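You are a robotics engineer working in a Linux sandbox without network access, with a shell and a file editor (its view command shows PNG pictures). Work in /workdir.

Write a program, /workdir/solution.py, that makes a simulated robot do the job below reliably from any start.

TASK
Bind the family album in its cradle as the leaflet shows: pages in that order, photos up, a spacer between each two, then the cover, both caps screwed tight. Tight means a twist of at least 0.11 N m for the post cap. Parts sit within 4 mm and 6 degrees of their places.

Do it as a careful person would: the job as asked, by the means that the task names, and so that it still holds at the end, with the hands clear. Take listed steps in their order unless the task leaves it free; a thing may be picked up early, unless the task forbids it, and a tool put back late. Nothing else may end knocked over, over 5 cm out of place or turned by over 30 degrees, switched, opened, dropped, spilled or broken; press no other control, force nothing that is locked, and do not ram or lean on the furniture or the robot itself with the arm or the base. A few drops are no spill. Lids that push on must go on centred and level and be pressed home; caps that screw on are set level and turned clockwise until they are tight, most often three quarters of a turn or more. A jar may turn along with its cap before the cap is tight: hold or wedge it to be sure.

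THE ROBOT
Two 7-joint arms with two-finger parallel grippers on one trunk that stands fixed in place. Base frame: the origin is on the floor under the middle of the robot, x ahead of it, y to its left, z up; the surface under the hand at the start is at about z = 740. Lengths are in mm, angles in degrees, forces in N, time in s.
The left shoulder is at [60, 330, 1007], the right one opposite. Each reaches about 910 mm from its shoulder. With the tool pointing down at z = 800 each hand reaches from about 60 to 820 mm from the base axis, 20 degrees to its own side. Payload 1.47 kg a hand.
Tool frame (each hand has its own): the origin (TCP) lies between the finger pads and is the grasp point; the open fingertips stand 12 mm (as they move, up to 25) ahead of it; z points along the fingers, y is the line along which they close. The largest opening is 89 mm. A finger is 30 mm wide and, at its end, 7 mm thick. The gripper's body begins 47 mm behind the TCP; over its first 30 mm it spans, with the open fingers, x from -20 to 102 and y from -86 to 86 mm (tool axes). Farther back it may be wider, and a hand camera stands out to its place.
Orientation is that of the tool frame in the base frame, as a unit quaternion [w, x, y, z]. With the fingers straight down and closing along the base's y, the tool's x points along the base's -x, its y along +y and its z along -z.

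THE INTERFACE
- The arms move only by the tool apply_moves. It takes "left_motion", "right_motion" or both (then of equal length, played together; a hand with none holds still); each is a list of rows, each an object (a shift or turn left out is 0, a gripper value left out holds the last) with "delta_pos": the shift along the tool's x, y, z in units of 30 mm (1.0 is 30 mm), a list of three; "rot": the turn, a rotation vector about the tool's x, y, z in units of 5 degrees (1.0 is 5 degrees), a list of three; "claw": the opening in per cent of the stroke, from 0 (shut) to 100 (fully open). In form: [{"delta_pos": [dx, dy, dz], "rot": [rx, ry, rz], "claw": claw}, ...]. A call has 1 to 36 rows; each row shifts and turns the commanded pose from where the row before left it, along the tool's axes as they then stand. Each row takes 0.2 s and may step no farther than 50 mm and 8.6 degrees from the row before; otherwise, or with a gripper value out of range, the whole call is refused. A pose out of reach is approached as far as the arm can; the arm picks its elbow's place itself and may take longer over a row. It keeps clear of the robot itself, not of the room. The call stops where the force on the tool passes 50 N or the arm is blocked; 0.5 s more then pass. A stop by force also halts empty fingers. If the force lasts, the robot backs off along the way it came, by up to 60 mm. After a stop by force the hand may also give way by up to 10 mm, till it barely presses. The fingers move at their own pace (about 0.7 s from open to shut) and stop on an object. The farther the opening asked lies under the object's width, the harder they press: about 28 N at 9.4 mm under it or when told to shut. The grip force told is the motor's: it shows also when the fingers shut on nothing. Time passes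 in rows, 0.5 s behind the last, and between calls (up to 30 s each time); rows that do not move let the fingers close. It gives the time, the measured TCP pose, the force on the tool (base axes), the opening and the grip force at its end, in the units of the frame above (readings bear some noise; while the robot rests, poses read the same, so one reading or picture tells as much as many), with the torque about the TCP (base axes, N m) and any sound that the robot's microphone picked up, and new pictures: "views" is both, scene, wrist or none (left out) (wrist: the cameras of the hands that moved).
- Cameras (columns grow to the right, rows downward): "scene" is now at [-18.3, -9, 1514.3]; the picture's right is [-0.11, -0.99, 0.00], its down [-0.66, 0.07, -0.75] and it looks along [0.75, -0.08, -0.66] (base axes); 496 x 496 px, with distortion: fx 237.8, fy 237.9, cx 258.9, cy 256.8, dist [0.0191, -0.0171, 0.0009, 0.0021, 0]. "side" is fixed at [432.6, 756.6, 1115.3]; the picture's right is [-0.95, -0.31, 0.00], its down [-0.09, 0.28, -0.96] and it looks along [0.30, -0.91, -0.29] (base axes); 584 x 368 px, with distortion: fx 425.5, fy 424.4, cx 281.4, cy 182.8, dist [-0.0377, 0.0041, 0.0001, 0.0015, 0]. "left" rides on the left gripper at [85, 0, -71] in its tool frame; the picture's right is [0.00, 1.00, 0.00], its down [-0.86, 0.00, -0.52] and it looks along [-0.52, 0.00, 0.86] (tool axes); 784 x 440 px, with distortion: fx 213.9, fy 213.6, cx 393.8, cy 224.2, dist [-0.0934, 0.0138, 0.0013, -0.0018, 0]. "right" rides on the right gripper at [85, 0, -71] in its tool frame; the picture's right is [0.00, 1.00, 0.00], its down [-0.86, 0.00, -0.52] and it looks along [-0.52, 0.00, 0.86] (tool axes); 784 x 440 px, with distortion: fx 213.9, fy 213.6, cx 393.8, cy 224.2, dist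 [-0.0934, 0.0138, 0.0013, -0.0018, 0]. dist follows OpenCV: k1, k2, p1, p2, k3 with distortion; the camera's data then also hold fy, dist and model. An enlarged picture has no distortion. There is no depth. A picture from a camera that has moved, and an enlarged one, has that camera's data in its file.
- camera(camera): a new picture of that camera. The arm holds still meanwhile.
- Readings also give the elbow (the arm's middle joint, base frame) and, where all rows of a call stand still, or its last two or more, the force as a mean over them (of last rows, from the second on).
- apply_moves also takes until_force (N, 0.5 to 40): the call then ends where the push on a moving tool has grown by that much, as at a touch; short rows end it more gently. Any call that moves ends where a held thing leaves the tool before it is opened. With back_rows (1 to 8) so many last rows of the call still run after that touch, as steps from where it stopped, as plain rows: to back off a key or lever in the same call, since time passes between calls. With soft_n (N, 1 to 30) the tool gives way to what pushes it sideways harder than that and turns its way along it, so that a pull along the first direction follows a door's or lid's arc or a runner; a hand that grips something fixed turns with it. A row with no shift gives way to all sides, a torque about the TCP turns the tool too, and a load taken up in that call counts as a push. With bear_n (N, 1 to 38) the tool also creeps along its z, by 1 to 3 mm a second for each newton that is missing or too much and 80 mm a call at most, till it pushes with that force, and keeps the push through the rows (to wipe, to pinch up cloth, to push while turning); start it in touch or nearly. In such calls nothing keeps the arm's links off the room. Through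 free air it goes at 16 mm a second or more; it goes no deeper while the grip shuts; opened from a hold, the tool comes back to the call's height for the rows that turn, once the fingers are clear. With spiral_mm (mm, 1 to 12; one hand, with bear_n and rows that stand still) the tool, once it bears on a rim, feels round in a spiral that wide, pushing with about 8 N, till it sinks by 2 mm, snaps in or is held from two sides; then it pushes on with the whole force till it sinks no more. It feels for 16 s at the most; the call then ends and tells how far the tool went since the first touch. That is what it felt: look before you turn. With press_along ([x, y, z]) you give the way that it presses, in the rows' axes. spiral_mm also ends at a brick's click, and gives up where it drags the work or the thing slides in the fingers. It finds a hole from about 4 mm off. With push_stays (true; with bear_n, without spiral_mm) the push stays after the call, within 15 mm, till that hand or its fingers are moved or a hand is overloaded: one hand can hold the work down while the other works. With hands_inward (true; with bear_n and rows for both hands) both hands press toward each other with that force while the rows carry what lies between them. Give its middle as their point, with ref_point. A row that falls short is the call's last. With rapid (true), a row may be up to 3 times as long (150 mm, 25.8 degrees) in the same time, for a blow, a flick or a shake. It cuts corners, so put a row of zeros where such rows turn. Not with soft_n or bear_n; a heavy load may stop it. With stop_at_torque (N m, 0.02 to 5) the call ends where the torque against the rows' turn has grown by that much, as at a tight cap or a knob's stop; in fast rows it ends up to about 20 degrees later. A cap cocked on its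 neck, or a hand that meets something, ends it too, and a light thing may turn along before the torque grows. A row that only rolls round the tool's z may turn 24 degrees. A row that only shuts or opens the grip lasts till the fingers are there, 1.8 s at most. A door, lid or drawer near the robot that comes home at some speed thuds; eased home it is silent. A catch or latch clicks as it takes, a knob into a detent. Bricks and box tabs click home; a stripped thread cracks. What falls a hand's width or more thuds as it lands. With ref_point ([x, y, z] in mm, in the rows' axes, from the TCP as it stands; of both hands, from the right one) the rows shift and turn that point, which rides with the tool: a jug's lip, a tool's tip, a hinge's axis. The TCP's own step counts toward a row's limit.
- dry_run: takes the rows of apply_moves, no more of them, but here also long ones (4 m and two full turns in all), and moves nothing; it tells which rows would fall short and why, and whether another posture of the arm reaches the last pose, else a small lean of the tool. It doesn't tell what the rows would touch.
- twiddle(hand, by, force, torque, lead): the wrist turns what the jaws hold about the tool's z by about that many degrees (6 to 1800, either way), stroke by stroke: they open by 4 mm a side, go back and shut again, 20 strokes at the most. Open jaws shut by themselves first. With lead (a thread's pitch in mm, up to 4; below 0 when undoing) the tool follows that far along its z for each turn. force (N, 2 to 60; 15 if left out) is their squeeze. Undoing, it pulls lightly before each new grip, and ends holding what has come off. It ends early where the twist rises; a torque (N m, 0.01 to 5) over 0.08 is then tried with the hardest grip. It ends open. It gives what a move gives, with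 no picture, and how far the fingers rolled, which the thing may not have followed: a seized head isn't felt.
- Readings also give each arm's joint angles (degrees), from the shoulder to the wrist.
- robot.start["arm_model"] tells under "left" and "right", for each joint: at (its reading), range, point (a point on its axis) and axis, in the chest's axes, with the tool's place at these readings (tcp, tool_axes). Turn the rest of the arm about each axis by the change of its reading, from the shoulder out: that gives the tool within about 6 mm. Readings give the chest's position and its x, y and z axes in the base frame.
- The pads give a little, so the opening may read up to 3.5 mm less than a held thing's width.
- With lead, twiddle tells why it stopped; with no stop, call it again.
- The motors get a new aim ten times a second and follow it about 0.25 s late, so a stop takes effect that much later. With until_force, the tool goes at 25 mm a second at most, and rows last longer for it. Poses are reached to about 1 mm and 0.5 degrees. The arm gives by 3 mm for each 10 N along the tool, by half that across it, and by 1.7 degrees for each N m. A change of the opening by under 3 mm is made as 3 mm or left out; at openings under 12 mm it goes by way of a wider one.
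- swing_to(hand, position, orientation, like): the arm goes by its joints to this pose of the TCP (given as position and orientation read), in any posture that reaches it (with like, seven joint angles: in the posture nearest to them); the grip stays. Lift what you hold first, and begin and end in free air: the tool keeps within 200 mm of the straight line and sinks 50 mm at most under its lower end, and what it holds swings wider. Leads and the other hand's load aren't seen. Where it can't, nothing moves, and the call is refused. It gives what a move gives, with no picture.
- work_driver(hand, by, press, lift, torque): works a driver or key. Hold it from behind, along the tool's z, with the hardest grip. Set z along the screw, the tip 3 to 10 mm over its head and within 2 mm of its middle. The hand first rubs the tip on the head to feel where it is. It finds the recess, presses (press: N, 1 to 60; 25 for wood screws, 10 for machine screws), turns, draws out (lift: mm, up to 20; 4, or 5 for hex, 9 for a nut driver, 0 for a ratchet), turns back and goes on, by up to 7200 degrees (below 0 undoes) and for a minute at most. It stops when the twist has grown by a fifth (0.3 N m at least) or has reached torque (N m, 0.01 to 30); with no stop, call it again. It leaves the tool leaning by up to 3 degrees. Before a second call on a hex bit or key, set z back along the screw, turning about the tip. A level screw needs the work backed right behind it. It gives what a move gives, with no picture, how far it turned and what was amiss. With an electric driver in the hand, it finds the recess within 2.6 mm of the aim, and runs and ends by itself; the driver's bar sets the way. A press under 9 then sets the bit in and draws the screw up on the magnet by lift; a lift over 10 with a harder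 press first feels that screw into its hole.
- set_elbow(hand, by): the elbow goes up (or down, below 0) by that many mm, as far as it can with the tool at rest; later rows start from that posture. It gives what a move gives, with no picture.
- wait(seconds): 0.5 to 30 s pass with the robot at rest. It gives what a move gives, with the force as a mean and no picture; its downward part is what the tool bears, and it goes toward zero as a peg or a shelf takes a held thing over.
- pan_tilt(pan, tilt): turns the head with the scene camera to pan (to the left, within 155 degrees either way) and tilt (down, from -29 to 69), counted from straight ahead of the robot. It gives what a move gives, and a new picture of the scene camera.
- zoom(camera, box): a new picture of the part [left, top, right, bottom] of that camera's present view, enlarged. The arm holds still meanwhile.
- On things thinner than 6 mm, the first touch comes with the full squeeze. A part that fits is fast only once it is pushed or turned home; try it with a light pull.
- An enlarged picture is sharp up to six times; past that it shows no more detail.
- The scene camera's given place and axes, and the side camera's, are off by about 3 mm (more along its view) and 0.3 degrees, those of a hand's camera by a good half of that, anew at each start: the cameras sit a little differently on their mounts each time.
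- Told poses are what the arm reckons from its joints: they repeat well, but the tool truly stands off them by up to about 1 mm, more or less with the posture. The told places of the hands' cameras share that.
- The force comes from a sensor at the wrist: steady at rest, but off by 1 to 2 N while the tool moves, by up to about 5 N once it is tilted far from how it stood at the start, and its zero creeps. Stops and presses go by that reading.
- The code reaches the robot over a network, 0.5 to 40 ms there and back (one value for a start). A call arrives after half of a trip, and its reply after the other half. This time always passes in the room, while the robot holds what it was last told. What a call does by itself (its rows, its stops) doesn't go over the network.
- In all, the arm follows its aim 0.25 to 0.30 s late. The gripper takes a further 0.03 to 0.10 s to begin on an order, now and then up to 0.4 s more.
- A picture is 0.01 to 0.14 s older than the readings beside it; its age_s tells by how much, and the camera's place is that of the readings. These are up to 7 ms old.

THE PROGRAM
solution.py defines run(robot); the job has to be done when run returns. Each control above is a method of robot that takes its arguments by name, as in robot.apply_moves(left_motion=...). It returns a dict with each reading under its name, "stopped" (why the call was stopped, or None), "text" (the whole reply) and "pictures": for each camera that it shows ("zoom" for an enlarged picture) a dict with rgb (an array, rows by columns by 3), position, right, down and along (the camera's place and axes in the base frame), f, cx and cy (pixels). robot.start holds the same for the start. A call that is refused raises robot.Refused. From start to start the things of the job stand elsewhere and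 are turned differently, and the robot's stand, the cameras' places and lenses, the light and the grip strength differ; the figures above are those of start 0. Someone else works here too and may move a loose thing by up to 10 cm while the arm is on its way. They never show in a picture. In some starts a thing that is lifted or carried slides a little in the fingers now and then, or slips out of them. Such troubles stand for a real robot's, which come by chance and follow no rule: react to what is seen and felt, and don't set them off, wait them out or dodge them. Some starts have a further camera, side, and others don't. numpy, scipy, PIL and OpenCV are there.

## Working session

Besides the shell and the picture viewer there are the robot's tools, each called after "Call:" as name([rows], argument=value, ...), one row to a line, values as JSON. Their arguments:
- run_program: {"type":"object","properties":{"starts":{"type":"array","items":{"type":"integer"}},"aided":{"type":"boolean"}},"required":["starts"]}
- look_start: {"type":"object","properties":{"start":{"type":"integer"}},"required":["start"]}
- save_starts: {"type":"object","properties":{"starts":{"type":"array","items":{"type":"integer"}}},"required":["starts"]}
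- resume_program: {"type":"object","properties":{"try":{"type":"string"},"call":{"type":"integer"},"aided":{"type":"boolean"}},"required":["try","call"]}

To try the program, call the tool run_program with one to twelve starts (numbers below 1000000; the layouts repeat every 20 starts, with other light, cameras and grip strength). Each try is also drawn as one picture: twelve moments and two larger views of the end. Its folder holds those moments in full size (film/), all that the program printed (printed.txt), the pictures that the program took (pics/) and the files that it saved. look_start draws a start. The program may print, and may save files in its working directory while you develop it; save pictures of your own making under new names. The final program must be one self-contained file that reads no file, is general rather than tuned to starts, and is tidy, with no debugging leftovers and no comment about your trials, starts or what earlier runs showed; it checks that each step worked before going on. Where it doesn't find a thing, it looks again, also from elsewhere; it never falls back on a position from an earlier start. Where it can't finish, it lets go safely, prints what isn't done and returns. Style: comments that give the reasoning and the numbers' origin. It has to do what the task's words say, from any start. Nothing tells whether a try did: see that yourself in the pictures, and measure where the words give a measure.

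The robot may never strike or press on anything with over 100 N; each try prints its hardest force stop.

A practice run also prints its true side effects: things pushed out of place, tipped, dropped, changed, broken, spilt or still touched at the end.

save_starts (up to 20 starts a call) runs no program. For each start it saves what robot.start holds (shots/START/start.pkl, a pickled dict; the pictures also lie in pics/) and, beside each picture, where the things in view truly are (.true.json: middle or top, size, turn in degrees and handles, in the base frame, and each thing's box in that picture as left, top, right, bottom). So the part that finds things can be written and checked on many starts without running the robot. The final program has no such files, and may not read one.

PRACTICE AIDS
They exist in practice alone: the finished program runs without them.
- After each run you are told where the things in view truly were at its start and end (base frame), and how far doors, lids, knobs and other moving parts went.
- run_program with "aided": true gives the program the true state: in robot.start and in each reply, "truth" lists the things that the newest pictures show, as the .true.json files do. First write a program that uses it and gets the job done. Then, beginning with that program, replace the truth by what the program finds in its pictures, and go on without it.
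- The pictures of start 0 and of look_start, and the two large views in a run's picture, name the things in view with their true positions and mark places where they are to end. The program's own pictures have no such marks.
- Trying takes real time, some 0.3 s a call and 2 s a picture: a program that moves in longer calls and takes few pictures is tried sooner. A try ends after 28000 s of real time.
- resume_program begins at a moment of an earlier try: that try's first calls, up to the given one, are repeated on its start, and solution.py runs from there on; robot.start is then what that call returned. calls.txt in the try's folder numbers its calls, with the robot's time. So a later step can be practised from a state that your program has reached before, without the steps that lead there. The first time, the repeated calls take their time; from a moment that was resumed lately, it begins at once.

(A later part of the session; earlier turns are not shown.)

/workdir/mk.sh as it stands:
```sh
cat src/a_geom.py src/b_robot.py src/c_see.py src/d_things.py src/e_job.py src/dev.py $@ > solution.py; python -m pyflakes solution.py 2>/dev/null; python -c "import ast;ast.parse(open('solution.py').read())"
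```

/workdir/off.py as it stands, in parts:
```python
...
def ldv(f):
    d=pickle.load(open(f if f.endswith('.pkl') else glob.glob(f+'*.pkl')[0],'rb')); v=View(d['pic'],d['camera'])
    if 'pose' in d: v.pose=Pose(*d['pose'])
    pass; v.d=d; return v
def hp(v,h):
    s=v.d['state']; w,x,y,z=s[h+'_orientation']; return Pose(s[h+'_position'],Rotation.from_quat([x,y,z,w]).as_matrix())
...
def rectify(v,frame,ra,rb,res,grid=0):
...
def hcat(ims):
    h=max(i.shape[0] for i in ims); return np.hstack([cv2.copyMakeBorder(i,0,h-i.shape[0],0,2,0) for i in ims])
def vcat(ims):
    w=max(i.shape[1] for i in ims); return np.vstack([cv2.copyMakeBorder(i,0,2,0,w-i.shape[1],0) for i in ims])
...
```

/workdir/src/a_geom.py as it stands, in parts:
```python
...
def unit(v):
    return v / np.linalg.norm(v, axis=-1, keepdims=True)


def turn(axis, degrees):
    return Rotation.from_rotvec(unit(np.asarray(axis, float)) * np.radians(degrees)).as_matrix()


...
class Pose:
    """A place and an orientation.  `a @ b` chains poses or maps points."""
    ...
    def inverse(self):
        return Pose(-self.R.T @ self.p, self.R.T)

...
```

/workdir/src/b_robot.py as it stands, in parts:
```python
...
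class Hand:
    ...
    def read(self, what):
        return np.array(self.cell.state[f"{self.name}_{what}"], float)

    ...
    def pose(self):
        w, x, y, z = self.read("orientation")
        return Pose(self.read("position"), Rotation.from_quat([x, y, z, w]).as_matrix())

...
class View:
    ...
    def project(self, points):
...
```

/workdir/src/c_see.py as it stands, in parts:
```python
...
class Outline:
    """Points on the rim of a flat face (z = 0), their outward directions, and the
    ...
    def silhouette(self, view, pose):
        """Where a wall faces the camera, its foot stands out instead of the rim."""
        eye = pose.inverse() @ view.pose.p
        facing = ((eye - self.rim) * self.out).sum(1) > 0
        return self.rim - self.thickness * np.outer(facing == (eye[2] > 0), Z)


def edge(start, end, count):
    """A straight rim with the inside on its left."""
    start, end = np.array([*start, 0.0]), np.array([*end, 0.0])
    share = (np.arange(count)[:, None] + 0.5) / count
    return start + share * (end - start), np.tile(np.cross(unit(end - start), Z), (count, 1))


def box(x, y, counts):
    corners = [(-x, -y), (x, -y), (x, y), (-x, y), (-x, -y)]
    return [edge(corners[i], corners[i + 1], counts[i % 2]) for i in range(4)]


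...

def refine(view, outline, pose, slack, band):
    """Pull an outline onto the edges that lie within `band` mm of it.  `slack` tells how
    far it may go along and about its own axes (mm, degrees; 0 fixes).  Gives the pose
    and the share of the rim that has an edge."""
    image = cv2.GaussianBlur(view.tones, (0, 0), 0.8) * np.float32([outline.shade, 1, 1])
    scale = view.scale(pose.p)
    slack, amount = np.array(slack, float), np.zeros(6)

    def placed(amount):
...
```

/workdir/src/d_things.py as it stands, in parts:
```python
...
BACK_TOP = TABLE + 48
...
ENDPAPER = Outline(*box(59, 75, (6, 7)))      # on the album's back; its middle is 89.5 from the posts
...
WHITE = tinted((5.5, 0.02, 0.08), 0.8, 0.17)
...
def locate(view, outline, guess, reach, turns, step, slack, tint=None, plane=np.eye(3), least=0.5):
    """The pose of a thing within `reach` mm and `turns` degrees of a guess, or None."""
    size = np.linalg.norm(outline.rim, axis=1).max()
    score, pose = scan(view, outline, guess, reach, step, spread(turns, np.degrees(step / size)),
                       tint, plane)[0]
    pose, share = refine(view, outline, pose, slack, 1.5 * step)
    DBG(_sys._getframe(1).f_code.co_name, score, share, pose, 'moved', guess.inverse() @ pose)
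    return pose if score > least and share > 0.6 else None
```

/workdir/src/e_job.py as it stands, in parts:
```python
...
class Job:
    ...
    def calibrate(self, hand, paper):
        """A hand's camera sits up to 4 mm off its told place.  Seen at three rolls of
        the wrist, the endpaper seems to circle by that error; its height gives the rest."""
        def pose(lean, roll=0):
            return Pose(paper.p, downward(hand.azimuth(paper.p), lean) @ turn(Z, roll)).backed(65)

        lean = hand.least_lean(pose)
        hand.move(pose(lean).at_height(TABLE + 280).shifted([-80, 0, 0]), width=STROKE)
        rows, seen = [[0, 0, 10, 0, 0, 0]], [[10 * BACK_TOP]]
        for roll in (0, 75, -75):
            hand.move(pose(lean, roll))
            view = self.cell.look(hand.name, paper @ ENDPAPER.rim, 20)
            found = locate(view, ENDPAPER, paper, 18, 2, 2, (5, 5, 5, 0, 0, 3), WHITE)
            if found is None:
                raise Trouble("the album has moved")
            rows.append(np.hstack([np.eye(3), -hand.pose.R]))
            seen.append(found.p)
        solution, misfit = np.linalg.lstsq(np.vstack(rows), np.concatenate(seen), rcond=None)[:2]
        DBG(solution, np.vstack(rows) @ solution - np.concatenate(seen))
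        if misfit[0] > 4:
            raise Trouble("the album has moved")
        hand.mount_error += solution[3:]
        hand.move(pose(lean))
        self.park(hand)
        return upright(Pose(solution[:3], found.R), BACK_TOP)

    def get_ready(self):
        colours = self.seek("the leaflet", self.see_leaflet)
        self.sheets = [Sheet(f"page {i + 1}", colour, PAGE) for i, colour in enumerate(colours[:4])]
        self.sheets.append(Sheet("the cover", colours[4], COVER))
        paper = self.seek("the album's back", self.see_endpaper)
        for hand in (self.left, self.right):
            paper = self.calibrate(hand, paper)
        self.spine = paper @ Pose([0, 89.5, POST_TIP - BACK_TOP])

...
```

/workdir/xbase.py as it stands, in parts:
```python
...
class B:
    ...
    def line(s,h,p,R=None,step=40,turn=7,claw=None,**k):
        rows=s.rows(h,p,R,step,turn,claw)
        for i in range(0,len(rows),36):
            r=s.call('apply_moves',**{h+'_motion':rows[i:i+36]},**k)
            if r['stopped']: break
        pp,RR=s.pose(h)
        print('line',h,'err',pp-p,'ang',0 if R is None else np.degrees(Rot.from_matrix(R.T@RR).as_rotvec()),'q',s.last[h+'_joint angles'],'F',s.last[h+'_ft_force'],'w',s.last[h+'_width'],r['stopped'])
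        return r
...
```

```bash
cd /workdir; ls runs/014_start0; cat tile.py; python tile.py v/a.png 3 0.6 runs/014_start0/00[4-9]*.jpg; cat summ.py | head -30; python summ.py | head -40
```

```text
001_overviews.jpg
001_overviews.pkl
002_see_leaflet.jpg
002_see_leaflet.pkl
003_overviews.jpg
003_overviews.pkl
004_calibrate.jpg
004_calibrate.pkl
005_calibrate.jpg
005_calibrate.pkl
006_calibrate.jpg
006_calibrate.pkl
007_calibrate.jpg
007_calibrate.pkl
008_calibrate.jpg
008_calibrate.pkl
009_calibrate.jpg
009_calibrate.pkl
calls.txt
film
film.png
log.txt
pics
printed.txt
solution.py
import cv2,sys,numpy as np
# tile.py out ncols scale files...
out=sys.argv[1]; nc=int(sys.argv[2]); sc=float(sys.argv[3])
ims=[]
for f in sys.argv[4:]:
    im=cv2.imread(f)
    if sc!=1: im=cv2.resize(im,None,fx=sc,fy=sc,interpolation=cv2.INTER_AREA if sc<1 else cv2.INTER_CUBIC)
    cv2.putText(im,'/'.join(f.split('/')[-1:])[:-4],(3,14),0,0.5,(0,255,255),1)
    ims.append(im)
h=max(i.shape[0] for i in ims); w=max(i.shape[1] for i in ims)
ims=[cv2.copyMakeBorder(i,0,h-i.shape[0],0,w-i.shape[1],0) for i in ims]
while len(ims)%nc: ims.append(np.zeros_like(ims[0]))
cv2.imwrite(out,np.vstack([np.hstack(ims[i:i+nc]) for i in range(0,len(ims),nc)]))
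import json,glob,pickle
for s in range(20):
    d=pickle.load(open(f'shots/{s}/start.pkl','rb'))
    T={}
    for f in glob.glob(f'shots/{s}/pics/*.true.json'):
        for t in json.load(open(f))['things']:
            k=(t['name'],tuple(t.get('centre',t.get('top',[]))))
            if k not in T or 'size' in t: T[k]=t
    print('---',s,'side' in d['pictures'],[round(x) for x in d['left_position']],[round(x) for x in d['right_position']],d['head pan, tilt'])
    o=[]
    for k in sorted(T):
        t=T[k]
        if 'size' not in t: o.append(str(t)); continue
        o.append('%s %s t%g y%g/%g'%(t['name'].split()[-1],','.join('%d'%c for c in t['centre']),t['size'][2],t['yaw'],t['tilt']))
    print('  '+' | '.join(o))
--- 0 True [456, 81, 1048] [481, -411, 1026] [-6.2, 41.3]
  back 710,-30,800 t30 y-90/0 | cover 761,-316,840 t3 y173/90 | page 600,-298,840 t5 y-7/85 | page 642,-303,840 t5 y-7/85 | page 685,-307,840 t2 y-7/85 | page 725,-312,840 t5 y-7/85 | cradle 710,-30,765 t50 y-90/0 | tray 700,230,747 t15 y-90/0 | rack 678,-307,758 t36 y-97/0 | cap 621,265,750 t11 y124/0 | cap 632,195,750 t11 y90/0 | strip 722,175,756 t3 y-90/0 | strip 722,230,756 t3 y-90/0 | strip 722,285,756 t3 y-90/0
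--- 1 True [388, 56, 1077] [425, -420, 1022] [-4.6, 49.5]
  back 560,-30,800 t30 y-90/0 | cover 612,-327,840 t3 y174/90 | page 451,-313,840 t5 y-5/85 | page 492,-317,840 t5 y-5/85 | page 536,-321,840 t2 y-5/85 | page 576,-324,840 t5 y-5/85 | cradle 560,-30,765 t50 y-90/0 | tray 533,231,747 t15 y-94/0 | {'name': 'checked napkin', 'centre': [709.0, -633.0, 760.0], 'corners': [[637.0, -584.0, 741.0], [705.0, -717.0, 762.0], [802.0, -633.0, 742.0], [765.0, -512.0, 743.0]], 'top_z': 800.0, 'own_corners': [[637.0, -584.0, 741.0], [678.0, -693.0, 741.0], [677.0, -669.0, 778.0], [765.0, -512.0, 743.0]], 'lies_open': 0.22, 'box': [253, 142, 269, 160]} | rack 529,-320,758 t36 y-95/0 | cap 463,201,750 t11 y86/0 | cap 468,271,750 t11 y86/0 | strip 551,174,756 t3 y-94/0 | strip 555,229,756 t3 y-94/0 | strip 559,284,756 t3 y-94/0
--- 2 True [457, 72, 1042] [364, -285, 1100] [-2.9, 52.9]
  back 510,20,800 t30 y-90/0 | cover 548,-291,840 t3 y170/90 | leaflet 790,53,873 t265 y-106/0 | page 389,-264,840 t5 y-9/85 | page 430,-271,840 t5 y-9/85 | page 473,-278,840 t2 y-9/85 | page 513,-285,840 t5 y-9/85 | cradle 510,20,765 t50 y-90/0 | tray 500,280,747 t15 y-90/0 | rack 466,-277,758 t36 y-99/0 | cap 432,245,750 t11 y90/0 | cap 432,315,750 t11 y90/0 | strip 522,225,756 t3 y-90/0 | strip 522,280,756 t3 y-90/0 | strip 522,335,756 t3 y-90/0
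--- 3 True [432, 165, 1075] [416, -202, 1057] [3.0, 52.7]
  back 560,120,800 t30 y-90/0 | cover 611,-184,840 t3 y169/90 | page 452,-156,840 t5 y-10/85 | page 493,-163,840 t5 y-10/85 | page 536,-171,840 t2 y-10/85 | page 576,-178,840 t5 y-10/85 | cradle 560,120,765 t50 y-90/0 | tray 550,380,747 t15 y-90/0 | rack 529,-170,758 t36 y-100/0 | cap 482,345,750 t11 y90/0 | cap 482,415,750 t11 y90/0 | strip 572,325,756 t3 y-90/0 | strip 572,380,756 t3 y-90/0 | strip 572,435,756 t3 y-90/0
--- 4 True [381, 93, 1124] [321, -634, 1122] [1.7, 49.7]
  back 660,70,800 t30 y-90/0 | cover 722,-206,840 t3 y-173/90 | page 561,-227,840 t5 y8/85 | page 603,-222,840 t5 y8/85 | page 646,-216,840 t2 y8/85 | page 686,-210,840 t5 y8/85 | cap 581,314,750 t11 y28/0 | cap 607,371,750 t11 y81/0 | strip 682,268,756 t3 y-99/0 | strip 691,323,756 t3 y-99/0 | strip 699,377,756 t3 y-99/0
--- 5 True [462, 28, 1080] [423, -482, 1029] [-12.5, 48.7]
  back 610,-80,800 t30 y-90/0 | cover 665,-370,840 t3 y-179/90 | page 504,-374,840 t5 y1/85 | page 546,-373,840 t5 y1/85 | page 589,-372,840 t2 y1/85 | page 630,-371,840 t5 y1/85 | cradle 610,-80,765 t50 y-90/0 | tray 577,179,747 t15 y-93/0 | rack 582,-372,758 t36 y-89/0 | cap 498,205,750 t11 y91/0 | cap 505,135,750 t11 y-169/0 | strip 597,123,756 t3 y-93/0 | strip 599,178,756 t3 y-93/0 | strip 602,233,756 t3 y-93/0
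--- 6 True [387, 54, 1076] [356, -295, 1120] [0.0, 37.3]
  back 710,-30,800 t30 y-90/0 | cover 754,-310,840 t3 y174/90 | page 593,-297,840 t5 y-5/85 | page 635,-300,840 t5 y-5/85 | page 678,-304,840 t2 y-5/85 | page 718,-307,840 t5 y-5/85 | cap 633,194,750 t11 y89/0 | cap 634,264,750 t11 y89/0 | strip 723,173,756 t3 y-91/0 | strip 724,228,756 t3 y-91/0 | strip 724,283,756 t3 y-91/0
--- 7 True [426, 183, 1032] [407, -219, 1054] [1.7, 41.1]
  back 660,120,800 t30 y-90/0 | cover 724,-178,840 t3 y-174/90 | page 563,-197,840 t5 y7/85 | page 605,-192,840 t5 y7/85 | page 648,-187,840 t2 y7/85 | page 689,-183,840 t5 y7/85 | cradle 660,120,765 t50 y-90/0 | tray 646,386,747 t15 y-101/0 | rack 641,-188,758 t36 y-83/0 | cap 564,379,750 t11 y-120/0 | cap 587,441,750 t11 y64/0 | strip 658,328,756 t3 y-101/0 | strip 668,382,756 t3 y-101/0 | strip 678,436,756 t3 y-101/0
--- 8 True [456, 80, 1042] [377, -268, 1128] [-4.6, 45.9]
  back 660,20,800 t30 y-90/0 | cover 688,-242,840 t3 y-156/90 | page 541,-310,840 t5 y25/85 | page 579,-292,840 t5 y25/85 | page 619,-274,840 t2 y25/85 | page 656,-257,840 t5 y25/85 | cradle 660,20,765 t50 y-90/0 | tray 679,278,747 t15 y-99/0 | rack 612,-277,758 t36 y-65/0 | cap 607,254,750 t11 y81/0 | cap 618,323,750 t11 y81/0 | strip 692,220,756 t3 y-99/0 | strip 701,275,756 t3 y-99/0 | strip 710,329,756 t3 y-99/0
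--- 9 True [386, 67, 1088] [376, -270, 1107] [-3.5, 51.8]
  back 510,20,800 t30 y-90/0 | cover 565,-266,840 t3 y175/90 | page 403,-253,840 t5 y-4/85 | page 445,-256,840 t5 y-4/85 | page 489,-260,840 t2 y-4/85 | page 529,-263,840 t5 y-4/85 | cradle 510,20,765 t50 y-90/0 | tray 528,281,747 t15 y-101/0 | rack 481,-259,758 t36 y-94/0 | cap 455,259,750 t11 y79/0 | cap 467,328,750 t11 y79/0 | strip 539,223,756 t3 y-101/0 | strip 549,277,756 t3 y-101/0 | strip 560,331,756 t3 y-101/0
--- 10 True [377, 106, 1064] [304, -648, 1020] [-0.1, 43.8]
  back 560,70,800 t30 y-90/0 | cover 602,-209,840 t3 y-164/90 | page 447,-255,840 t5 y17/85 | page 488,-243,840 t5 y17/85 | page 529,-231,840 t2 y17/85 | page 568,-219,840 t5 y17/85 | cradle 560,70,765 t50 y-90/0 | tray 518,325,747 t15 y-94/0 | cap 448,294,750 t11 y86/0 | cap 453,364,750 t11 y86/0 | strip 537,268,756 t3 y-94/0 | strip 540,323,756 t3 y-94/0 | strip 544,378,756 t3 y-94/0
--- 11 True [418, 198, 1085] [425, -184, 1066] [7.4, 51.4]
  back 560,120,800 t30 y-90/0 | cover 602,-148,840 t3 y178/90 | page 441,-145,840 t5 y-1/85 | page 483,-146,840 t5 y-1/85 | page 526,-146,840 t2 y-1/85 | page 567,-147,840 t5 y-1/85 | cradle 560,120,765 t50 y-90/0 | tray 532,381,747 t15 y-93/0 | rack 519,-146,758 t36 y-91/0 | cap 451,433,750 t11 y-115/0 | cap 462,349,750 t11 y87/0 | strip 551,325,756 t3 y-93/0 | strip 554,379,756 t3 y-93/0 | strip 557,434,756 t3 y-93/0
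--- 12 True [381, 92, 1122] [405, -224, 1062] [1.0, 48.3]
  back 560,70,800 t30 y-90/0 | cover 622,-249,840 t3 y159/90 | page 471,-193,840 t5 y-20/85 | page 510,-208,840 t5 y-20/85 | page 551,-223,840 t2 y-20/85 | page 589,-237,840 t5 y-20/85 | cradle 560,70,765 t50 y-90/0 | rack 544,-220,758 t36 y-110/0 | cap 460,308,750 t11 y74/0 | cap 461,358,750 t11 y148/0 | strip 541,265,756 t3 y-106/0 | strip 556,318,756 t3 y-106/0 | strip 571,371,756 t3 y-106/0
--- 13 True [381, 92, 1115] [395, -240, 1050] [-0.3, 47.3]
  cover 746,-196,840 t3 y-178/90 | page 585,-204,840 t5 y3/85 | page 627,-202,840 t5 y3/85 | page 670,-200,840 t2 y3/85 | page 711,-198,840 t5 y3/85 | rack 663,-200,758 t36 y-87/0 | cap 665,321,750 t11 y66/0 | cap 693,385,750 t11 y66/0 | strip 740,266,756 t3 y-114/0 | strip 762,316,756 t3 y-114/0 | strip 784,367,756 t3 y-114/0
--- 14 True [374, 116, 1101] [393, -245, 1107] [3.8, 50.5]
  back 610,70,800 t30 y-90/0 | cover 667,-226,840 t3 y179/90 | page 506,-226,840 t5 y0/85 | page 548,-226,840 t5 y0/85 | page 591,-226,840 t2 y0/85 | page 632,-226,840 t5 y0/85 | cradle 610,70,765 t50 y-90/0 | rack 584,-226,758 t36 y-90/0 | cap 525,306,750 t11 y83/0 | cap 533,375,750 t11 y83/0 | strip 612,275,756 t3 y-97/0 | strip 618,330,756 t3 y-97/0 | strip 625,385,756 t3 y-97/0
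--- 15 True [451, 107, 1030] [422, -327, 1058] [-2.9, 56.5]
  back 560,20,800 t30 y-90/0 | cover 604,-277,840 t3 y179/90 | page 443,-277,840 t5 y0/85 | page 485,-277,840 t5 y0/85 | page 528,-277,840 t2 y0/85 | page 569,-277,840 t5 y0/85 | cradle 560,20,765 t50 y-90/0 | tray 600,267,747 t15 y-98/0 | rack 521,-277,758 t36 y-90/0 | cap 528,241,750 t11 y82/0 | cap 537,311,750 t11 y82/0 | strip 614,209,756 t3 y-98/0 | strip 622,264,756 t3 y-98/0 | strip 629,318,756 t3 y-98/0
--- 16 True [460, 50, 997] [462, -466, 1049] [-11.6, 42.0]
  back 560,-30,800 t30 y-90/0 | cover 586,-292,840 t3 y-158/90 | leaflet 855,57,873 t265 y-107/0 | page 436,-354,840 t5 y22/85 | page 475,-338,840 t5 y22/85 | page 515,-321,840 t2 y22/85 | page 553,-306,840 t5 y22/85 | cradle 560,-30,765 t50 y-90/0 | tray 543,230,747 t15 y-103/0 | {'name': 'checked napkin', 'centre': [709.0, -633.0, 760.0], 'corners': [[637.0, -584.0, 741.0], [705.0, -717.0, 762.0], [802.0, -633.0, 742.0], [765.0, -512.0, 743.0]], 'top_z': 800.0, 'own_corners': [[637.0, -584.0, 741.0], [678.0, -693.0, 741.0], [677.0, -669.0, 778.0], [765.0, -512.0, 743.0]], 'lies_open': 0.22, 'box': [227, 142, 271, 166]} | rack 508,-324,758 t36 y-68/0 | cap 459,227,750 t11 y143/0 | cap 485,279,750 t11 y77/0 | strip 552,171,756 t3 y-103/0 | strip 565,225,756 t3 y-103/0 | strip 577,278,756 t3 y-103/0
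--- 17 True [378, 101, 1066] [401, -231, 1077] [-4.7, 37.3]
  back 660,70,800 t30 y-90/0 | cover 692,-193,840 t3 y-163/90 | page 538,-242,840 t5 y18/85 | page 578,-229,840 t5 y18/85 | page 620,-216,840 t2 y18/85 | page 658,-204,840 t5 y18/85 | cradle 660,70,765 t50 y-90/0 | rack 613,-218,758 t36 y-72/0 | cap 584,294,750 t11 y88/0 | cap 586,364,750 t11 y88/0 | strip 673,271,756 t3 y-92/0 | strip 675,325,756 t3 y-92/0 | strip 677,380,756 t3 y-92/0
--- 18 True [450, 106, 1034] [310, -642, 1031] [3.1, 41.5]
  back 560,70,800 t30 y-90/0 | cover 629,-228,840 t3 y179/90 | page 468,-227,840 t5 y0/85 | page 510,-227,840 t5 y0/85 | page 553,-227,840 t2 y0/85 | page 594,-227,840 t5 y0/85 | cradle 560,70,765 t50 y-90/0 | tray 541,327,747 t15 y-92/0 | rack 546,-227,758 t36 y-90/0 | cap 472,294,750 t11 y88/0 | cap 474,364,750 t11 y88/0 | strip 561,271,756 t3 y-92/0 | strip 563,326,756 t3 y-92/0 | strip 565,381,756 t3 y-92/0
--- 19 True [389, 46, 1088] [387, -382, 1127] [-5.8, 46.7]
  back 610,-30,800 t30 y-90/0 | cover 679,-317,840 t3 y-171/90 | page 520,-345,840 t5 y10/85 | page 561,-338,840 t5 y10/85 | page 604,-330,840 t2 y10/85 | page 644,-323,840 t5 y10/85 | cradle 610,-30,765 t50 y-90/0 | rack 597,-331,758 t36 y-80/0 | cap 548,200,750 t11 y84/0 | cap 556,270,750 t11 y84/0 | strip 635,171,756 t3 y-96/0 | strip 641,225,756 t3 y-96/0 | strip 647,280,756 t3 y-96/0
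```

View /workdir/v/a.png

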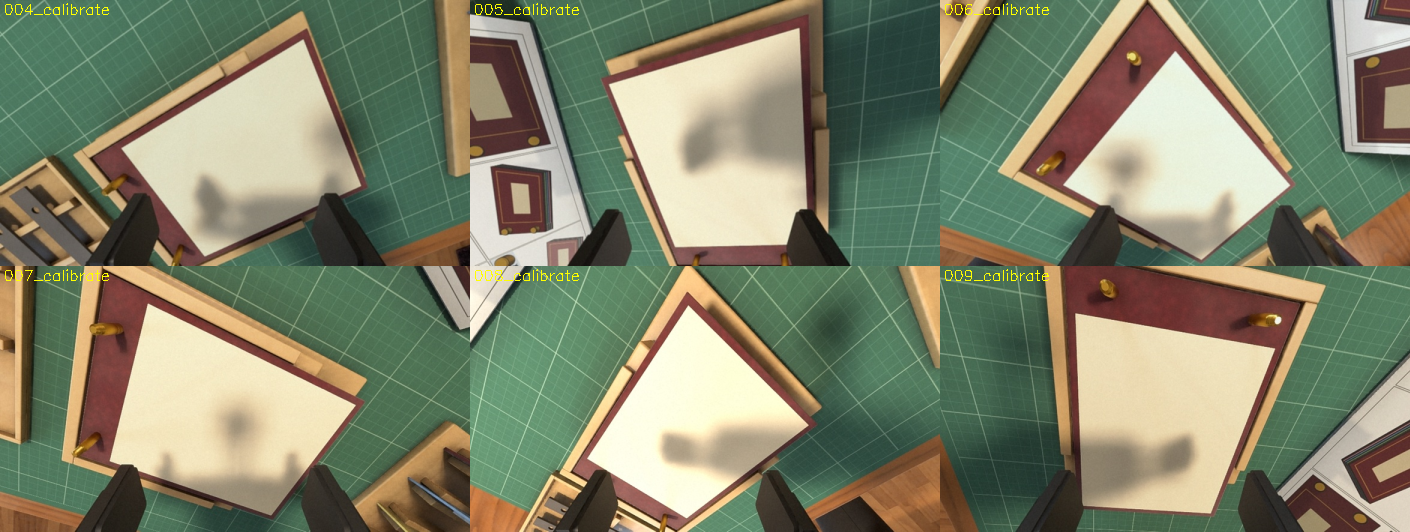

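```bash
cd /workdir; cat > t5.py <<'E'
exec(open('off.py').read())
def DBG(*a): pass
import sys as _sys
ims=[]
for i in range(4,10):
    v=ldv('runs/014_start0/%03d'%i)
    paper=Pose([712,-40,788])
    f=locate(v,ENDPAPER,paper,18,2,2,(5,5,5,0,0,3),WHITE)
    f2,s=refine(v,Outline(*box(59,75,(20,24))),f,(5,5,5,2,2,3),2)
    print(i,f.p,f2.p,Rotation.from_matrix(f2.R).as_rotvec(degrees=True),s, v.pose.p, v.f, v.rgb.shape)
    ims.append(rectify(v,f,(-70,70),(-85,100),0.35))
    im=ims[-1]
    for x in(-59,59): cv2.line(im,(int((x+70)/.35),0),(int((x+70)/.35),999),(255,0,0),1)
    for y in(-75,75): cv2.line(im,(0,int((100-y)/.35)),(999,int((100-y)/.35)),(255,0,0),1)
cv2.imwrite('v/a.png',vcat([hcat(ims[:3]),hcat(ims[3:])]))
E
python t5.py
```

```text
4 [712.8  -40.06 790.09] [712.89 -39.82 790.45] [-0.23  1.43 -0.13] 0.9659090909090909 [765.8 -62.3 938.6] [338.3 338.3] (443, 784, 3)
5 [709.62 -41.3  792.2 ] [709.38 -41.31 791.29] [-1.05 -0.81 -0.17] 0.9886363636363636 [ 673.1 -104.1  925.5] [344. 344.] (443, 784, 3)
6 [711.76 -38.33 790.59] [711.82 -38.35 791.25] [ 0.87  0.59 -0.22] 0.9886363636363636 [752.   38.9 926.2] [321.1 321.1] (443, 784, 3)
7 [712.91 -40.59 788.72] [712.89 -40.53 788.98] [-0.27 -1.05 -0.09] 0.9886363636363636 [779.8  -9.9 929.5] [356.5 356.5] (443, 784, 3)
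8 [713.66 -41.06 787.3 ] [713.81 -41.   787.19] [-0.87  0.61 -0.05] 1.0 [ 755.9 -110.9  925.1] [316.2 316.2] (443, 784, 3)
9 [710.02 -40.47 788.82] [709.97 -40.49 788.7 ] [-0.31 -0.15 -0.22] 0.9886363636363636 [688.5  39.5 924.9] [355.7 355.7] (443, 784, 3)
```

View /workdir/v/a.png

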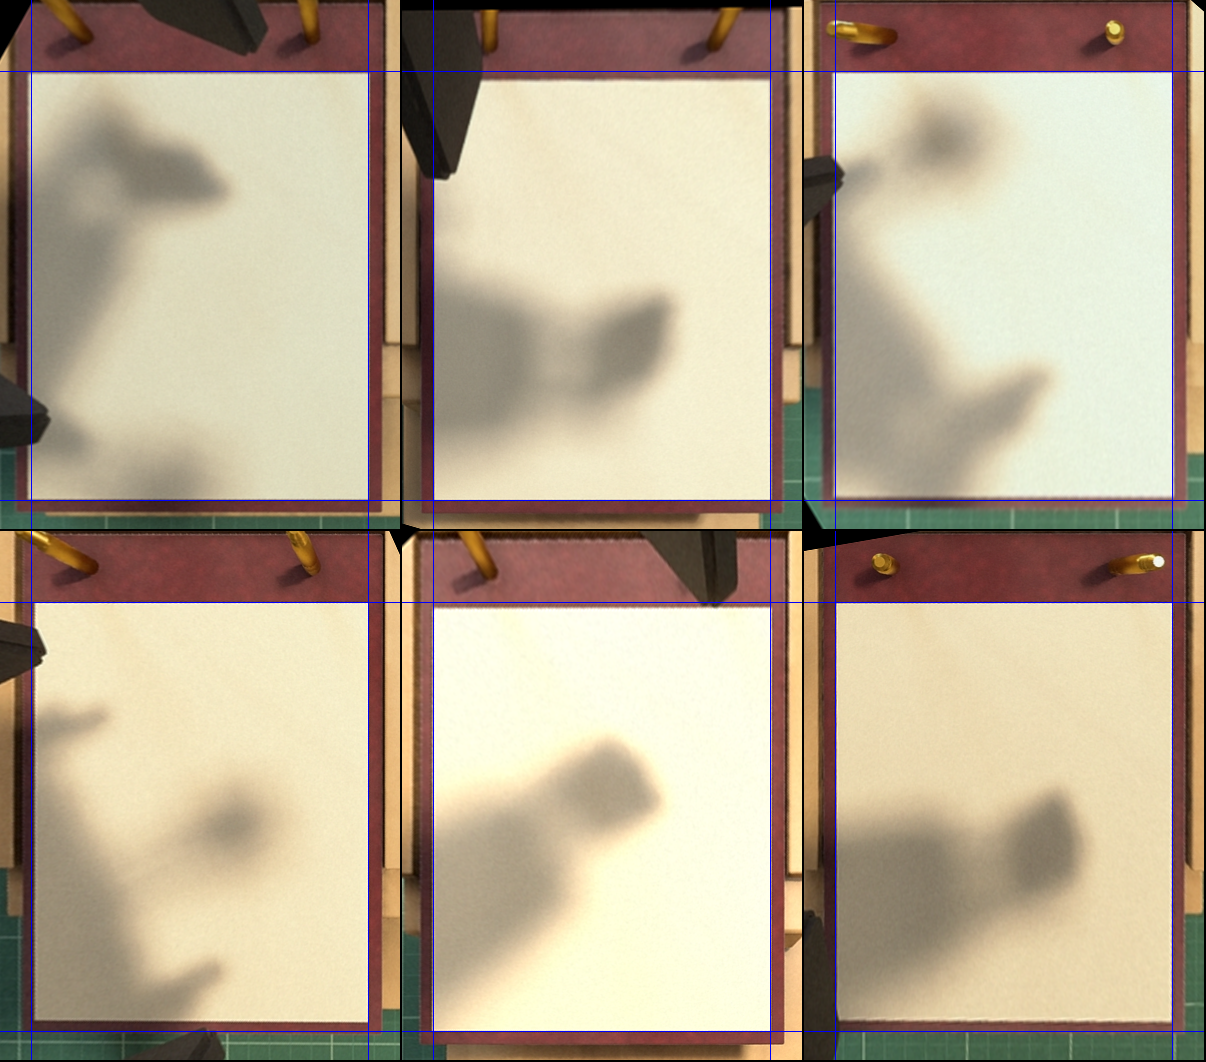

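```bash
cd /workdir; cat > t5.py <<'E'
exec(open('off.py').read())
def DBG(*a): pass
import sys as _sys
from scipy.optimize import least_squares
obs=[]
for i in range(4,10):
    v=ldv('runs/014_start0/%03d'%i)
    paper=Pose([712,-40,788])
    f=locate(v,ENDPAPER,paper,18,2,2,(5,5,5,0,0,3),WHITE)
    g=cv2.GaussianBlur(v.rgb[:,:,1].astype(np.float32),(0,0),0.6)
    for k,(rim,out) in enumerate(box(59,75,(30,30))):
        for r,o in zip(rim,out):
            s=np.arange(-6,2.5,0.05)
            uv=v.project(f@(r+s[:,None]*o)).astype(np.float32)
            pr=cv2.remap(g,uv[None],None,cv2.INTER_LINEAR)[0]
            hi,lo=pr[:10].mean(),pr.min()
            if hi<130 or lo>100 or lo<35: continue
            j=np.argmax(pr<(hi+lo)/2)
            obs.append((i,k,uv[j],v,hp(v,v.camera)))
print(len(obs))
def res(x):
    C=Pose([x[0],x[1],788],turn(Z,x[2])); w,l=x[3:5]; out=[]
    for i,k,uv,v,h in obs:
        e=x[5:11] if v.camera=='left' else x[11:17]
        p=v.pose.p+h.R@e[:3]; R=v.pose.R@Rotation.from_rotvec(e[3:],degrees=True).as_matrix()
        d=R@np.array([*((uv-v.centre)/v.f),1]); P=C.inverse()@(p+d*(788-p[2])/d[2])
        out.append([-P[1]-l/2,P[0]-w/2,P[1]-l/2,-P[0]-w/2][k])
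    return np.r_[out,x[5:8]/10,x[11:14]/10,x[8:11],x[14:17]]
r=least_squares(res,np.r_[712,-40,0,118,148,np.zeros(12)],loss='soft_l1',f_scale=0.3)
print(r.x[:5],r.x[5:11],r.x[11:]); R=r.fun[:len(obs)]
for i in range(4,10): print(i,[round(np.median([a for a,o in zip(R,obs) if o[0]==i and o[1]==k] or [9]),2) for k in range(4)])
E
python t5.py
```

```text
647
[711.43 -40.89   2.2  114.14 142.65] [-5.85 -2.62  7.37  0.28  1.26 -2.09] [-4.42 -1.89  4.63 -0.18  1.08 -2.06]
4 [np.float64(-0.2), np.float64(-0.07), np.float64(0.17), np.float64(-0.13)]
5 [np.float64(-0.32), np.float64(-0.68), np.float64(-0.15), np.float64(1.03)]
6 [np.float64(0.0), np.float64(0.24), np.float64(0.85), np.float64(0.21)]
7 [np.float64(-0.14), np.float64(-0.18), np.float64(-0.01), np.float64(-0.16)]
8 [np.float64(0.32), np.float64(0.11), np.float64(-0.35), np.float64(-0.2)]
9 [np.float64(0.67), np.float64(0.26), np.float64(-0.21), np.float64(0.12)]
```

```bash
cd /workdir; cat >> t5.py <<'E'
print()
for i in range(4,10):
    O=[o for o in obs if o[0]==i]
    def res(x):
        C=Pose(x[:3],Rotation.from_rotvec(x[3:6],degrees=True).as_matrix()); w,l=118,x[6]; out=[]
        for _,k,uv,v,h in O:
            Ci=C.inverse(); p=Ci@v.pose.p; d=Ci.R@v.pose.R@np.array([*((uv-v.centre)/v.f),1]); P=p-d*p[2]/d[2]
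            out.append([-P[1]-l/2,P[0]-w/2,P[1]-l/2,-P[0]-w/2][k])
        return out
    r=least_squares(res,np.r_[712,-40,788,0,0,0,148.],loss='soft_l1',f_scale=0.2)
    print(i,r.x,np.median(np.abs(r.fun)).round(2),O[0][3].d['pic'].get('age_s'),O[0][3].centre, [sum(o[1]==k for o in O) for k in range(4)])
E
python t5.py
```

```text
647
[711.43 -40.89   2.2  114.14 142.65] [-5.85 -2.62  7.37  0.28  1.26 -2.09] [-4.42 -1.89  4.63 -0.18  1.08 -2.06]
4 [np.float64(-0.2), np.float64(-0.07), np.float64(0.17), np.float64(-0.13)]
5 [np.float64(-0.32), np.float64(-0.68), np.float64(-0.15), np.float64(1.03)]
6 [np.float64(0.0), np.float64(0.24), np.float64(0.85), np.float64(0.21)]
7 [np.float64(-0.14), np.float64(-0.18), np.float64(-0.01), np.float64(-0.16)]
8 [np.float64(0.32), np.float64(0.11), np.float64(-0.35), np.float64(-0.2)]
9 [np.float64(0.67), np.float64(0.26), np.float64(-0.21), np.float64(0.12)]

4 [712.78 -40.4  791.85   0.06  -0.03  -0.1  147.63] 0.03 0.051 [392.8 266.3] [27, 30, 30, 16]
5 [709.59 -42.63 792.13  -0.06  -0.07  -0.13 147.24] 0.03 0.031 [398.6 292.2] [30, 30, 26, 9]
6 [711.68 -37.18 791.83  -0.03  -0.06  -0.11 147.38] 0.04 0.037 [425.  289.5] [30, 30, 30, 29]
7 [712.72 -38.97 787.76  -0.02  -0.3   -0.13 147.57] 0.03 0.048 [375.8 280. ] [30, 29, 30, 19]
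8 [713.68 -42.2  788.16  -0.08  -0.2   -0.14 147.41] 0.03 0.045 [363.8 294.4] [30, 30, 25, 28]
9 [709.96 -39.12 788.31   0.2   -0.26  -0.18 147.31] 0.03 0.051 [370.7 289. ] [30, 29, 30, 20]
```

```bash
cd /workdir; cat > t5.py <<'E'
exec(open('off.py').read())
def DBG(*a): pass
import sys as _sys
EP=Outline(*box(60,75,(12,14)))
ims=[]
for i in range(4,10):
    v=ldv('runs/014_start0/%03d'%i)
    f=locate(v,EP,Pose([712,-40,788]),18,2,2,(5,5,5,0,0,3),WHITE)
    print(i,f.p)
    if i in (6,9,7):
        ims.append(rectify(v,f,(-75,75),(55,110),0.125,5))
        ims.append(rectify(v,f,(-75,75),(-88,-65),0.125,5))
cv2.imwrite('v/a.png',vcat(ims[:2]+ims[4:]))
E
python t5.py
```

```text
4 [711.95 -40.05 789.65]
5 [710.2  -41.52 789.95]
6 [710.98 -38.5  789.71]
7 [711.63 -39.45 785.38]
8 [713.01 -41.02 785.7 ]
9 [710.42 -40.49 785.96]
```

View /workdir/v/a.png

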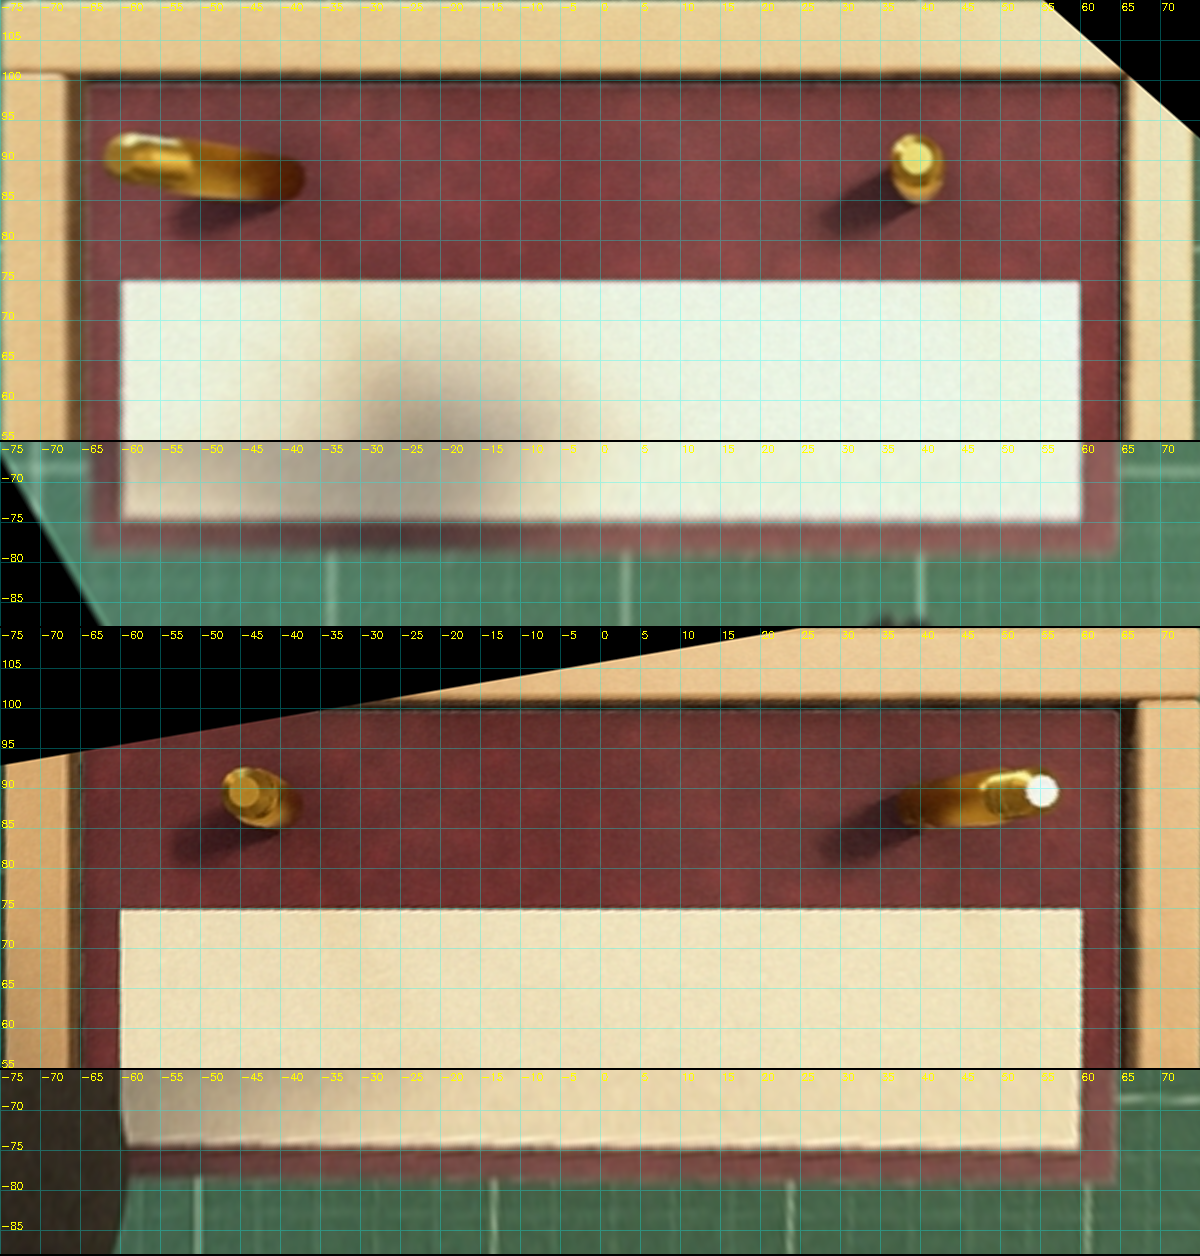

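```bash
cd /workdir; sed -i 's/ENDPAPER = Outline(\*box(59, 75, (6, 7)))      # on the album.s back; its middle is 89.5 from the posts/ENDPAPER = Outline(*box(60.5, 75.6, (8, 10)))   # on the album'"'"'s back; its middle is 88.4 from the posts/' src/d_things.py; sed -i 's/Pose(\[0, 89.5, POST/Pose([0, 88.4, POST/' src/e_job.py; grep -n ENDPAPER src/d_things.py
cat > t5.py <<'E'
exec(open('off.py').read())
def DBG(*a): pass
import sys as _sys
for r in (range(4,7),range(7,10)):
    rows, seen = [[0, 0, 10, 0, 0, 0]], [[10 * BACK_TOP]]
    for i in r:
        v=ldv('runs/014_start0/%03d'%i)
        f=locate(v,ENDPAPER,Pose([712,-40,788]),18,2,2,(5,5,5,0,0,3),WHITE)
        rows.append(np.hstack([np.eye(3), -hp(v,v.camera).R])); seen.append(f.p)
    s=np.linalg.lstsq(np.vstack(rows), np.concatenate(seen), rcond=None)[0]
    print(s,np.vstack(rows)@s-np.concatenate(seen))
E
python t5.py
```

```text
42:ENDPAPER = Outline(*box(60.5, 75.6, (8, 10)))   # on the album's back; its middle is 88.4 from the posts
[710.46 -40.01 788.    -0.93   0.48   0.55] [ 0.   -0.1  -0.12  0.33  0.11  0.04 -0.18 -0.01  0.08 -0.15]
[711.54 -41.37 788.    -0.08   0.91  -1.98] [-0.    0.11  0.55 -2.64 -0.25 -0.3   1.5   0.14 -0.25  1.14]
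```

```bash
cd /workdir; python - <<'E'
s=open('src/c_see.py').read()
a=s.index('def refine(')
s=s[:a]+'''def refine(view, outline, pose, slack, band, tint=None):
    """Pull an outline onto the edges that lie within `band` mm of it.  `slack` tells how
    far it may go along and about its own axes (mm, degrees; 0 fixes).  Gives the pose
    and the share of the rim that has an edge."""
    image = cv2.GaussianBlur(view.tones, (0, 0), 0.8)
    scale = view.scale(pose.p)
    slack, amount = np.array(slack, float), np.zeros(6)

    def placed(amount):
        x = amount * slack
        return pose @ Pose(x[:3], Rotation.from_rotvec(x[3:], degrees=True).as_matrix())

    for window in np.geomspace(max(band * scale, 2), 1.5, 8):
        now = placed(amount)
        rim = outline.silhouette(view, now)
        pixels = view.project(now @ rim)
        along, out = (view.project(now @ (rim + 0.1 * way)) - pixels
                      for way in (np.cross(Z, outline.out), outline.out))
        normal = unit(along[:, ::-1] * [1, -1])
        normal *= np.sign((normal * out).sum(1, keepdims=True))
        offsets = np.arange(-2 * window - 3, 2 * window + 3, 0.25)
        line = (pixels[:, None] + offsets[:, None] * normal[:, None]).astype(np.float32)
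        profile = cv2.remap(image, line, None, cv2.INTER_CUBIC, borderMode=cv2.BORDER_REPLICATE)
        slope = np.linalg.norm((profile[:, 12:-8] - profile[:, 8:-12]) * [outline.shade, 1, 1], axis=2)
        offsets = offsets[10:-10]
        peak = (slope >= np.roll(slope, 1, 1)) & (slope >= np.roll(slope, -1, 1))
        peak[:, [0, -1]] = False
        # Faint edges count little; so do far ones, and those with another colour inside.
        merit = peak * slope / (slope + 0.03) * np.exp(-0.5 * (offsets / window) ** 2)
        likeness = 1 if tint is None else 0.2 + 0.8 * tint(profile[:, :-20])
        best = np.argmax(merit * likeness, axis=1)
        miss, weight = offsets[best], (merit * likeness).max(1) ** 2
        moves = np.column_stack([
            ((view.project(placed(amount + 1e-3 * e) @ rim) - pixels) * normal).sum(1) / 1e-3
            for e in np.eye(6)])
        amount += np.linalg.solve(moves.T @ (weight[:, None] * moves) + np.eye(6),
                                  moves.T @ (weight * miss) - amount)
    return placed(amount), float((merit.max(1) > 0.3).mean())
'''
open('src/c_see.py','w').write(s)
s=open('src/d_things.py').read()
s=s.replace("refine(view, outline, pose, slack, 1.5 * step)","refine(view, outline, pose, slack, 1.5 * step, tint)")
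open('src/d_things.py','w').write(s)
E
python t5.py; sh mk.sh
```

```text
[710.48 -40.04 788.    -0.92   0.49   0.56] [ 0.   -0.09 -0.14  0.29  0.12  0.05 -0.19 -0.03  0.09 -0.11]
[711.43 -41.11 788.    -0.09   1.19  -3.46] [ 0.    0.18 -0.21  0.34 -0.02  0.18  0.04 -0.15  0.04 -0.38]
```

Call:
run_program(starts=[0], aided=true)

```text
start 0: the program crashed; ended at 48 s after 26 calls; force stops 0; side effects: none; picture: runs/015_start0/film.png
truly, at the start (base frame, mm): album page middle [642.0, -303.0, 840.0], turned -7.0 degrees; spacer strip middle [722.0, 285.0, 756.0], turned -90.0 degrees; album page middle [725.0, -312.0, 840.0], turned -7.0 degrees; spacer strip middle [722.0, 230.0, 756.0], turned -90.0 degrees; album page middle [600.0, -298.0, 840.0], turned -7.0 degrees; spacer strip middle [722.0, 175.0, 756.0], turned -90.0 degrees; album page middle [685.0, -307.0, 840.0], turned -7.0 degrees; album cover middle [761.0, -316.0, 840.0], turned 173.0 degrees; post cap middle [621.0, 265.0, 750.0], turned 124.0 degrees; post cap middle [632.0, 195.0, 750.0], turned 90.0 degrees; page rack middle [678.0, -307.0, 758.0], turned -97.0 degrees; album back middle [710.0, -30.0, 800.0], turned -90.0 degrees; binding cradle middle [710.0, -30.0, 765.0], turned -90.0 degrees; binding tray middle [700.0, 230.0, 747.0], turned -90.0 degrees
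truly, at the end (base frame, mm): album page middle [642.0, -303.0, 840.0], turned -7.0 degrees; spacer strip middle [722.0, 285.0, 756.0], turned -90.0 degrees; album page middle [725.0, -312.0, 840.0], turned -7.0 degrees; spacer strip middle [722.0, 230.0, 756.0], turned -90.0 degrees; album page middle [600.0, -298.0, 840.0], turned -7.0 degrees; spacer strip middle [722.0, 175.0, 756.0], turned -90.0 degrees; album page middle [685.0, -307.0, 840.0], turned -7.0 degrees; album cover middle [761.0, -316.0, 840.0], turned 173.0 degrees; post cap middle [621.0, 265.0, 750.0], turned 124.0 degrees; post cap middle [632.0, 195.0, 750.0], turned 90.0 degrees; album back middle [710.0, -30.0, 800.0], turned -90.0 degrees; binding cradle middle [710.0, -30.0, 765.0], turned -90.0 degrees; page rack middle [678.0, -307.0, 758.0], turned -97.0 degrees; binding tray middle [700.0, 230.0, 747.0], turned -90.0 degrees; album leaflet middle [1003.0, -6.0, 873.0], turned -107.0 degrees
Traceback (most recent call last):
  File "solution.py", line 961, in run
    job.get_ready()
    ~~~~~~~~~~~~~^^
  File "solution.py", line 764, in get_ready
    paper = self.calibrate(hand, paper)
  File "solution.py", line 746, in calibrate
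    raise Trouble("the album has moved")
<run_path>.Trouble: the album has moved
```

```bash
cd /workdir; grep '#' runs/015_start0/log.txt; python tile.py v/a.png 3 0.6 runs/015_start0/00[4-9]*.jpg
```

```text
   #2 see_leaflet: 0.83 0.96
   #3 locate: see_endpaper 0.87 1.00 p[719.45 -36.55 788.  ] r[ 0.  0. -0.] moved p[ 99.45 -36.55   0.  ] r[ 0.  0. -0.]
   #4 locate: calibrate 0.88 1.00 p[711.47 -39.99 788.95] r[ 0.   0.  -0.1] moved p[-7.98 -3.43  0.95] r[ 0.   0.  -0.1]
   #5 locate: calibrate 0.85 0.97 p[710.42 -40.99 789.26] r[ 0.   0.  -0.1] moved p[-9.03 -4.44  1.26] r[ 0.   0.  -0.1]
   #6 locate: calibrate 0.89 1.00 p[710.52 -39.19 788.71] r[ 0.   0.  -0.2] moved p[-8.93 -2.64  0.71] r[ 0.   0.  -0.1]
   #6 calibrate: [710.46 -40.16 788.    -0.88   0.51   0.9 ] [ 0.   -0.17 -0.06  0.12  0.15 -0.05 -0.23  0.03  0.1   0.12]
   #7 locate: calibrate 0.56 0.97 p[711.2  -39.77 784.33] r[ 0.   0.  -0.1] moved p[ 0.74  0.39 -3.67] r[0. 0. 0.]
   #8 locate: calibrate 0.64 1.00 p[712.73 -40.57 784.7 ] r[ 0.   0.  -0.2] moved p[ 2.27 -0.4  -3.3 ] r[ 0.  0. -0.]
   #9 locate: calibrate 0.49 1.00 p[710.13 -40.54 784.6 ] r[ 0.   0.  -0.2] moved p[-0.33 -0.38 -3.4 ] r[ 0.  0. -0.]
```

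```bash
cd /workdir; sed -i 's/found = locate(view, ENDPAPER, paper, 18, 2, 2, (5, 5, 5, 0, 0, 3), WHITE)/found = locate(view, ENDPAPER, paper, 21, 2, 3, (5, 5, 5, 0, 0, 3), WHITE, least=0.4)/' src/e_job.py; sh mk.sh
```

```text
(no output)
```

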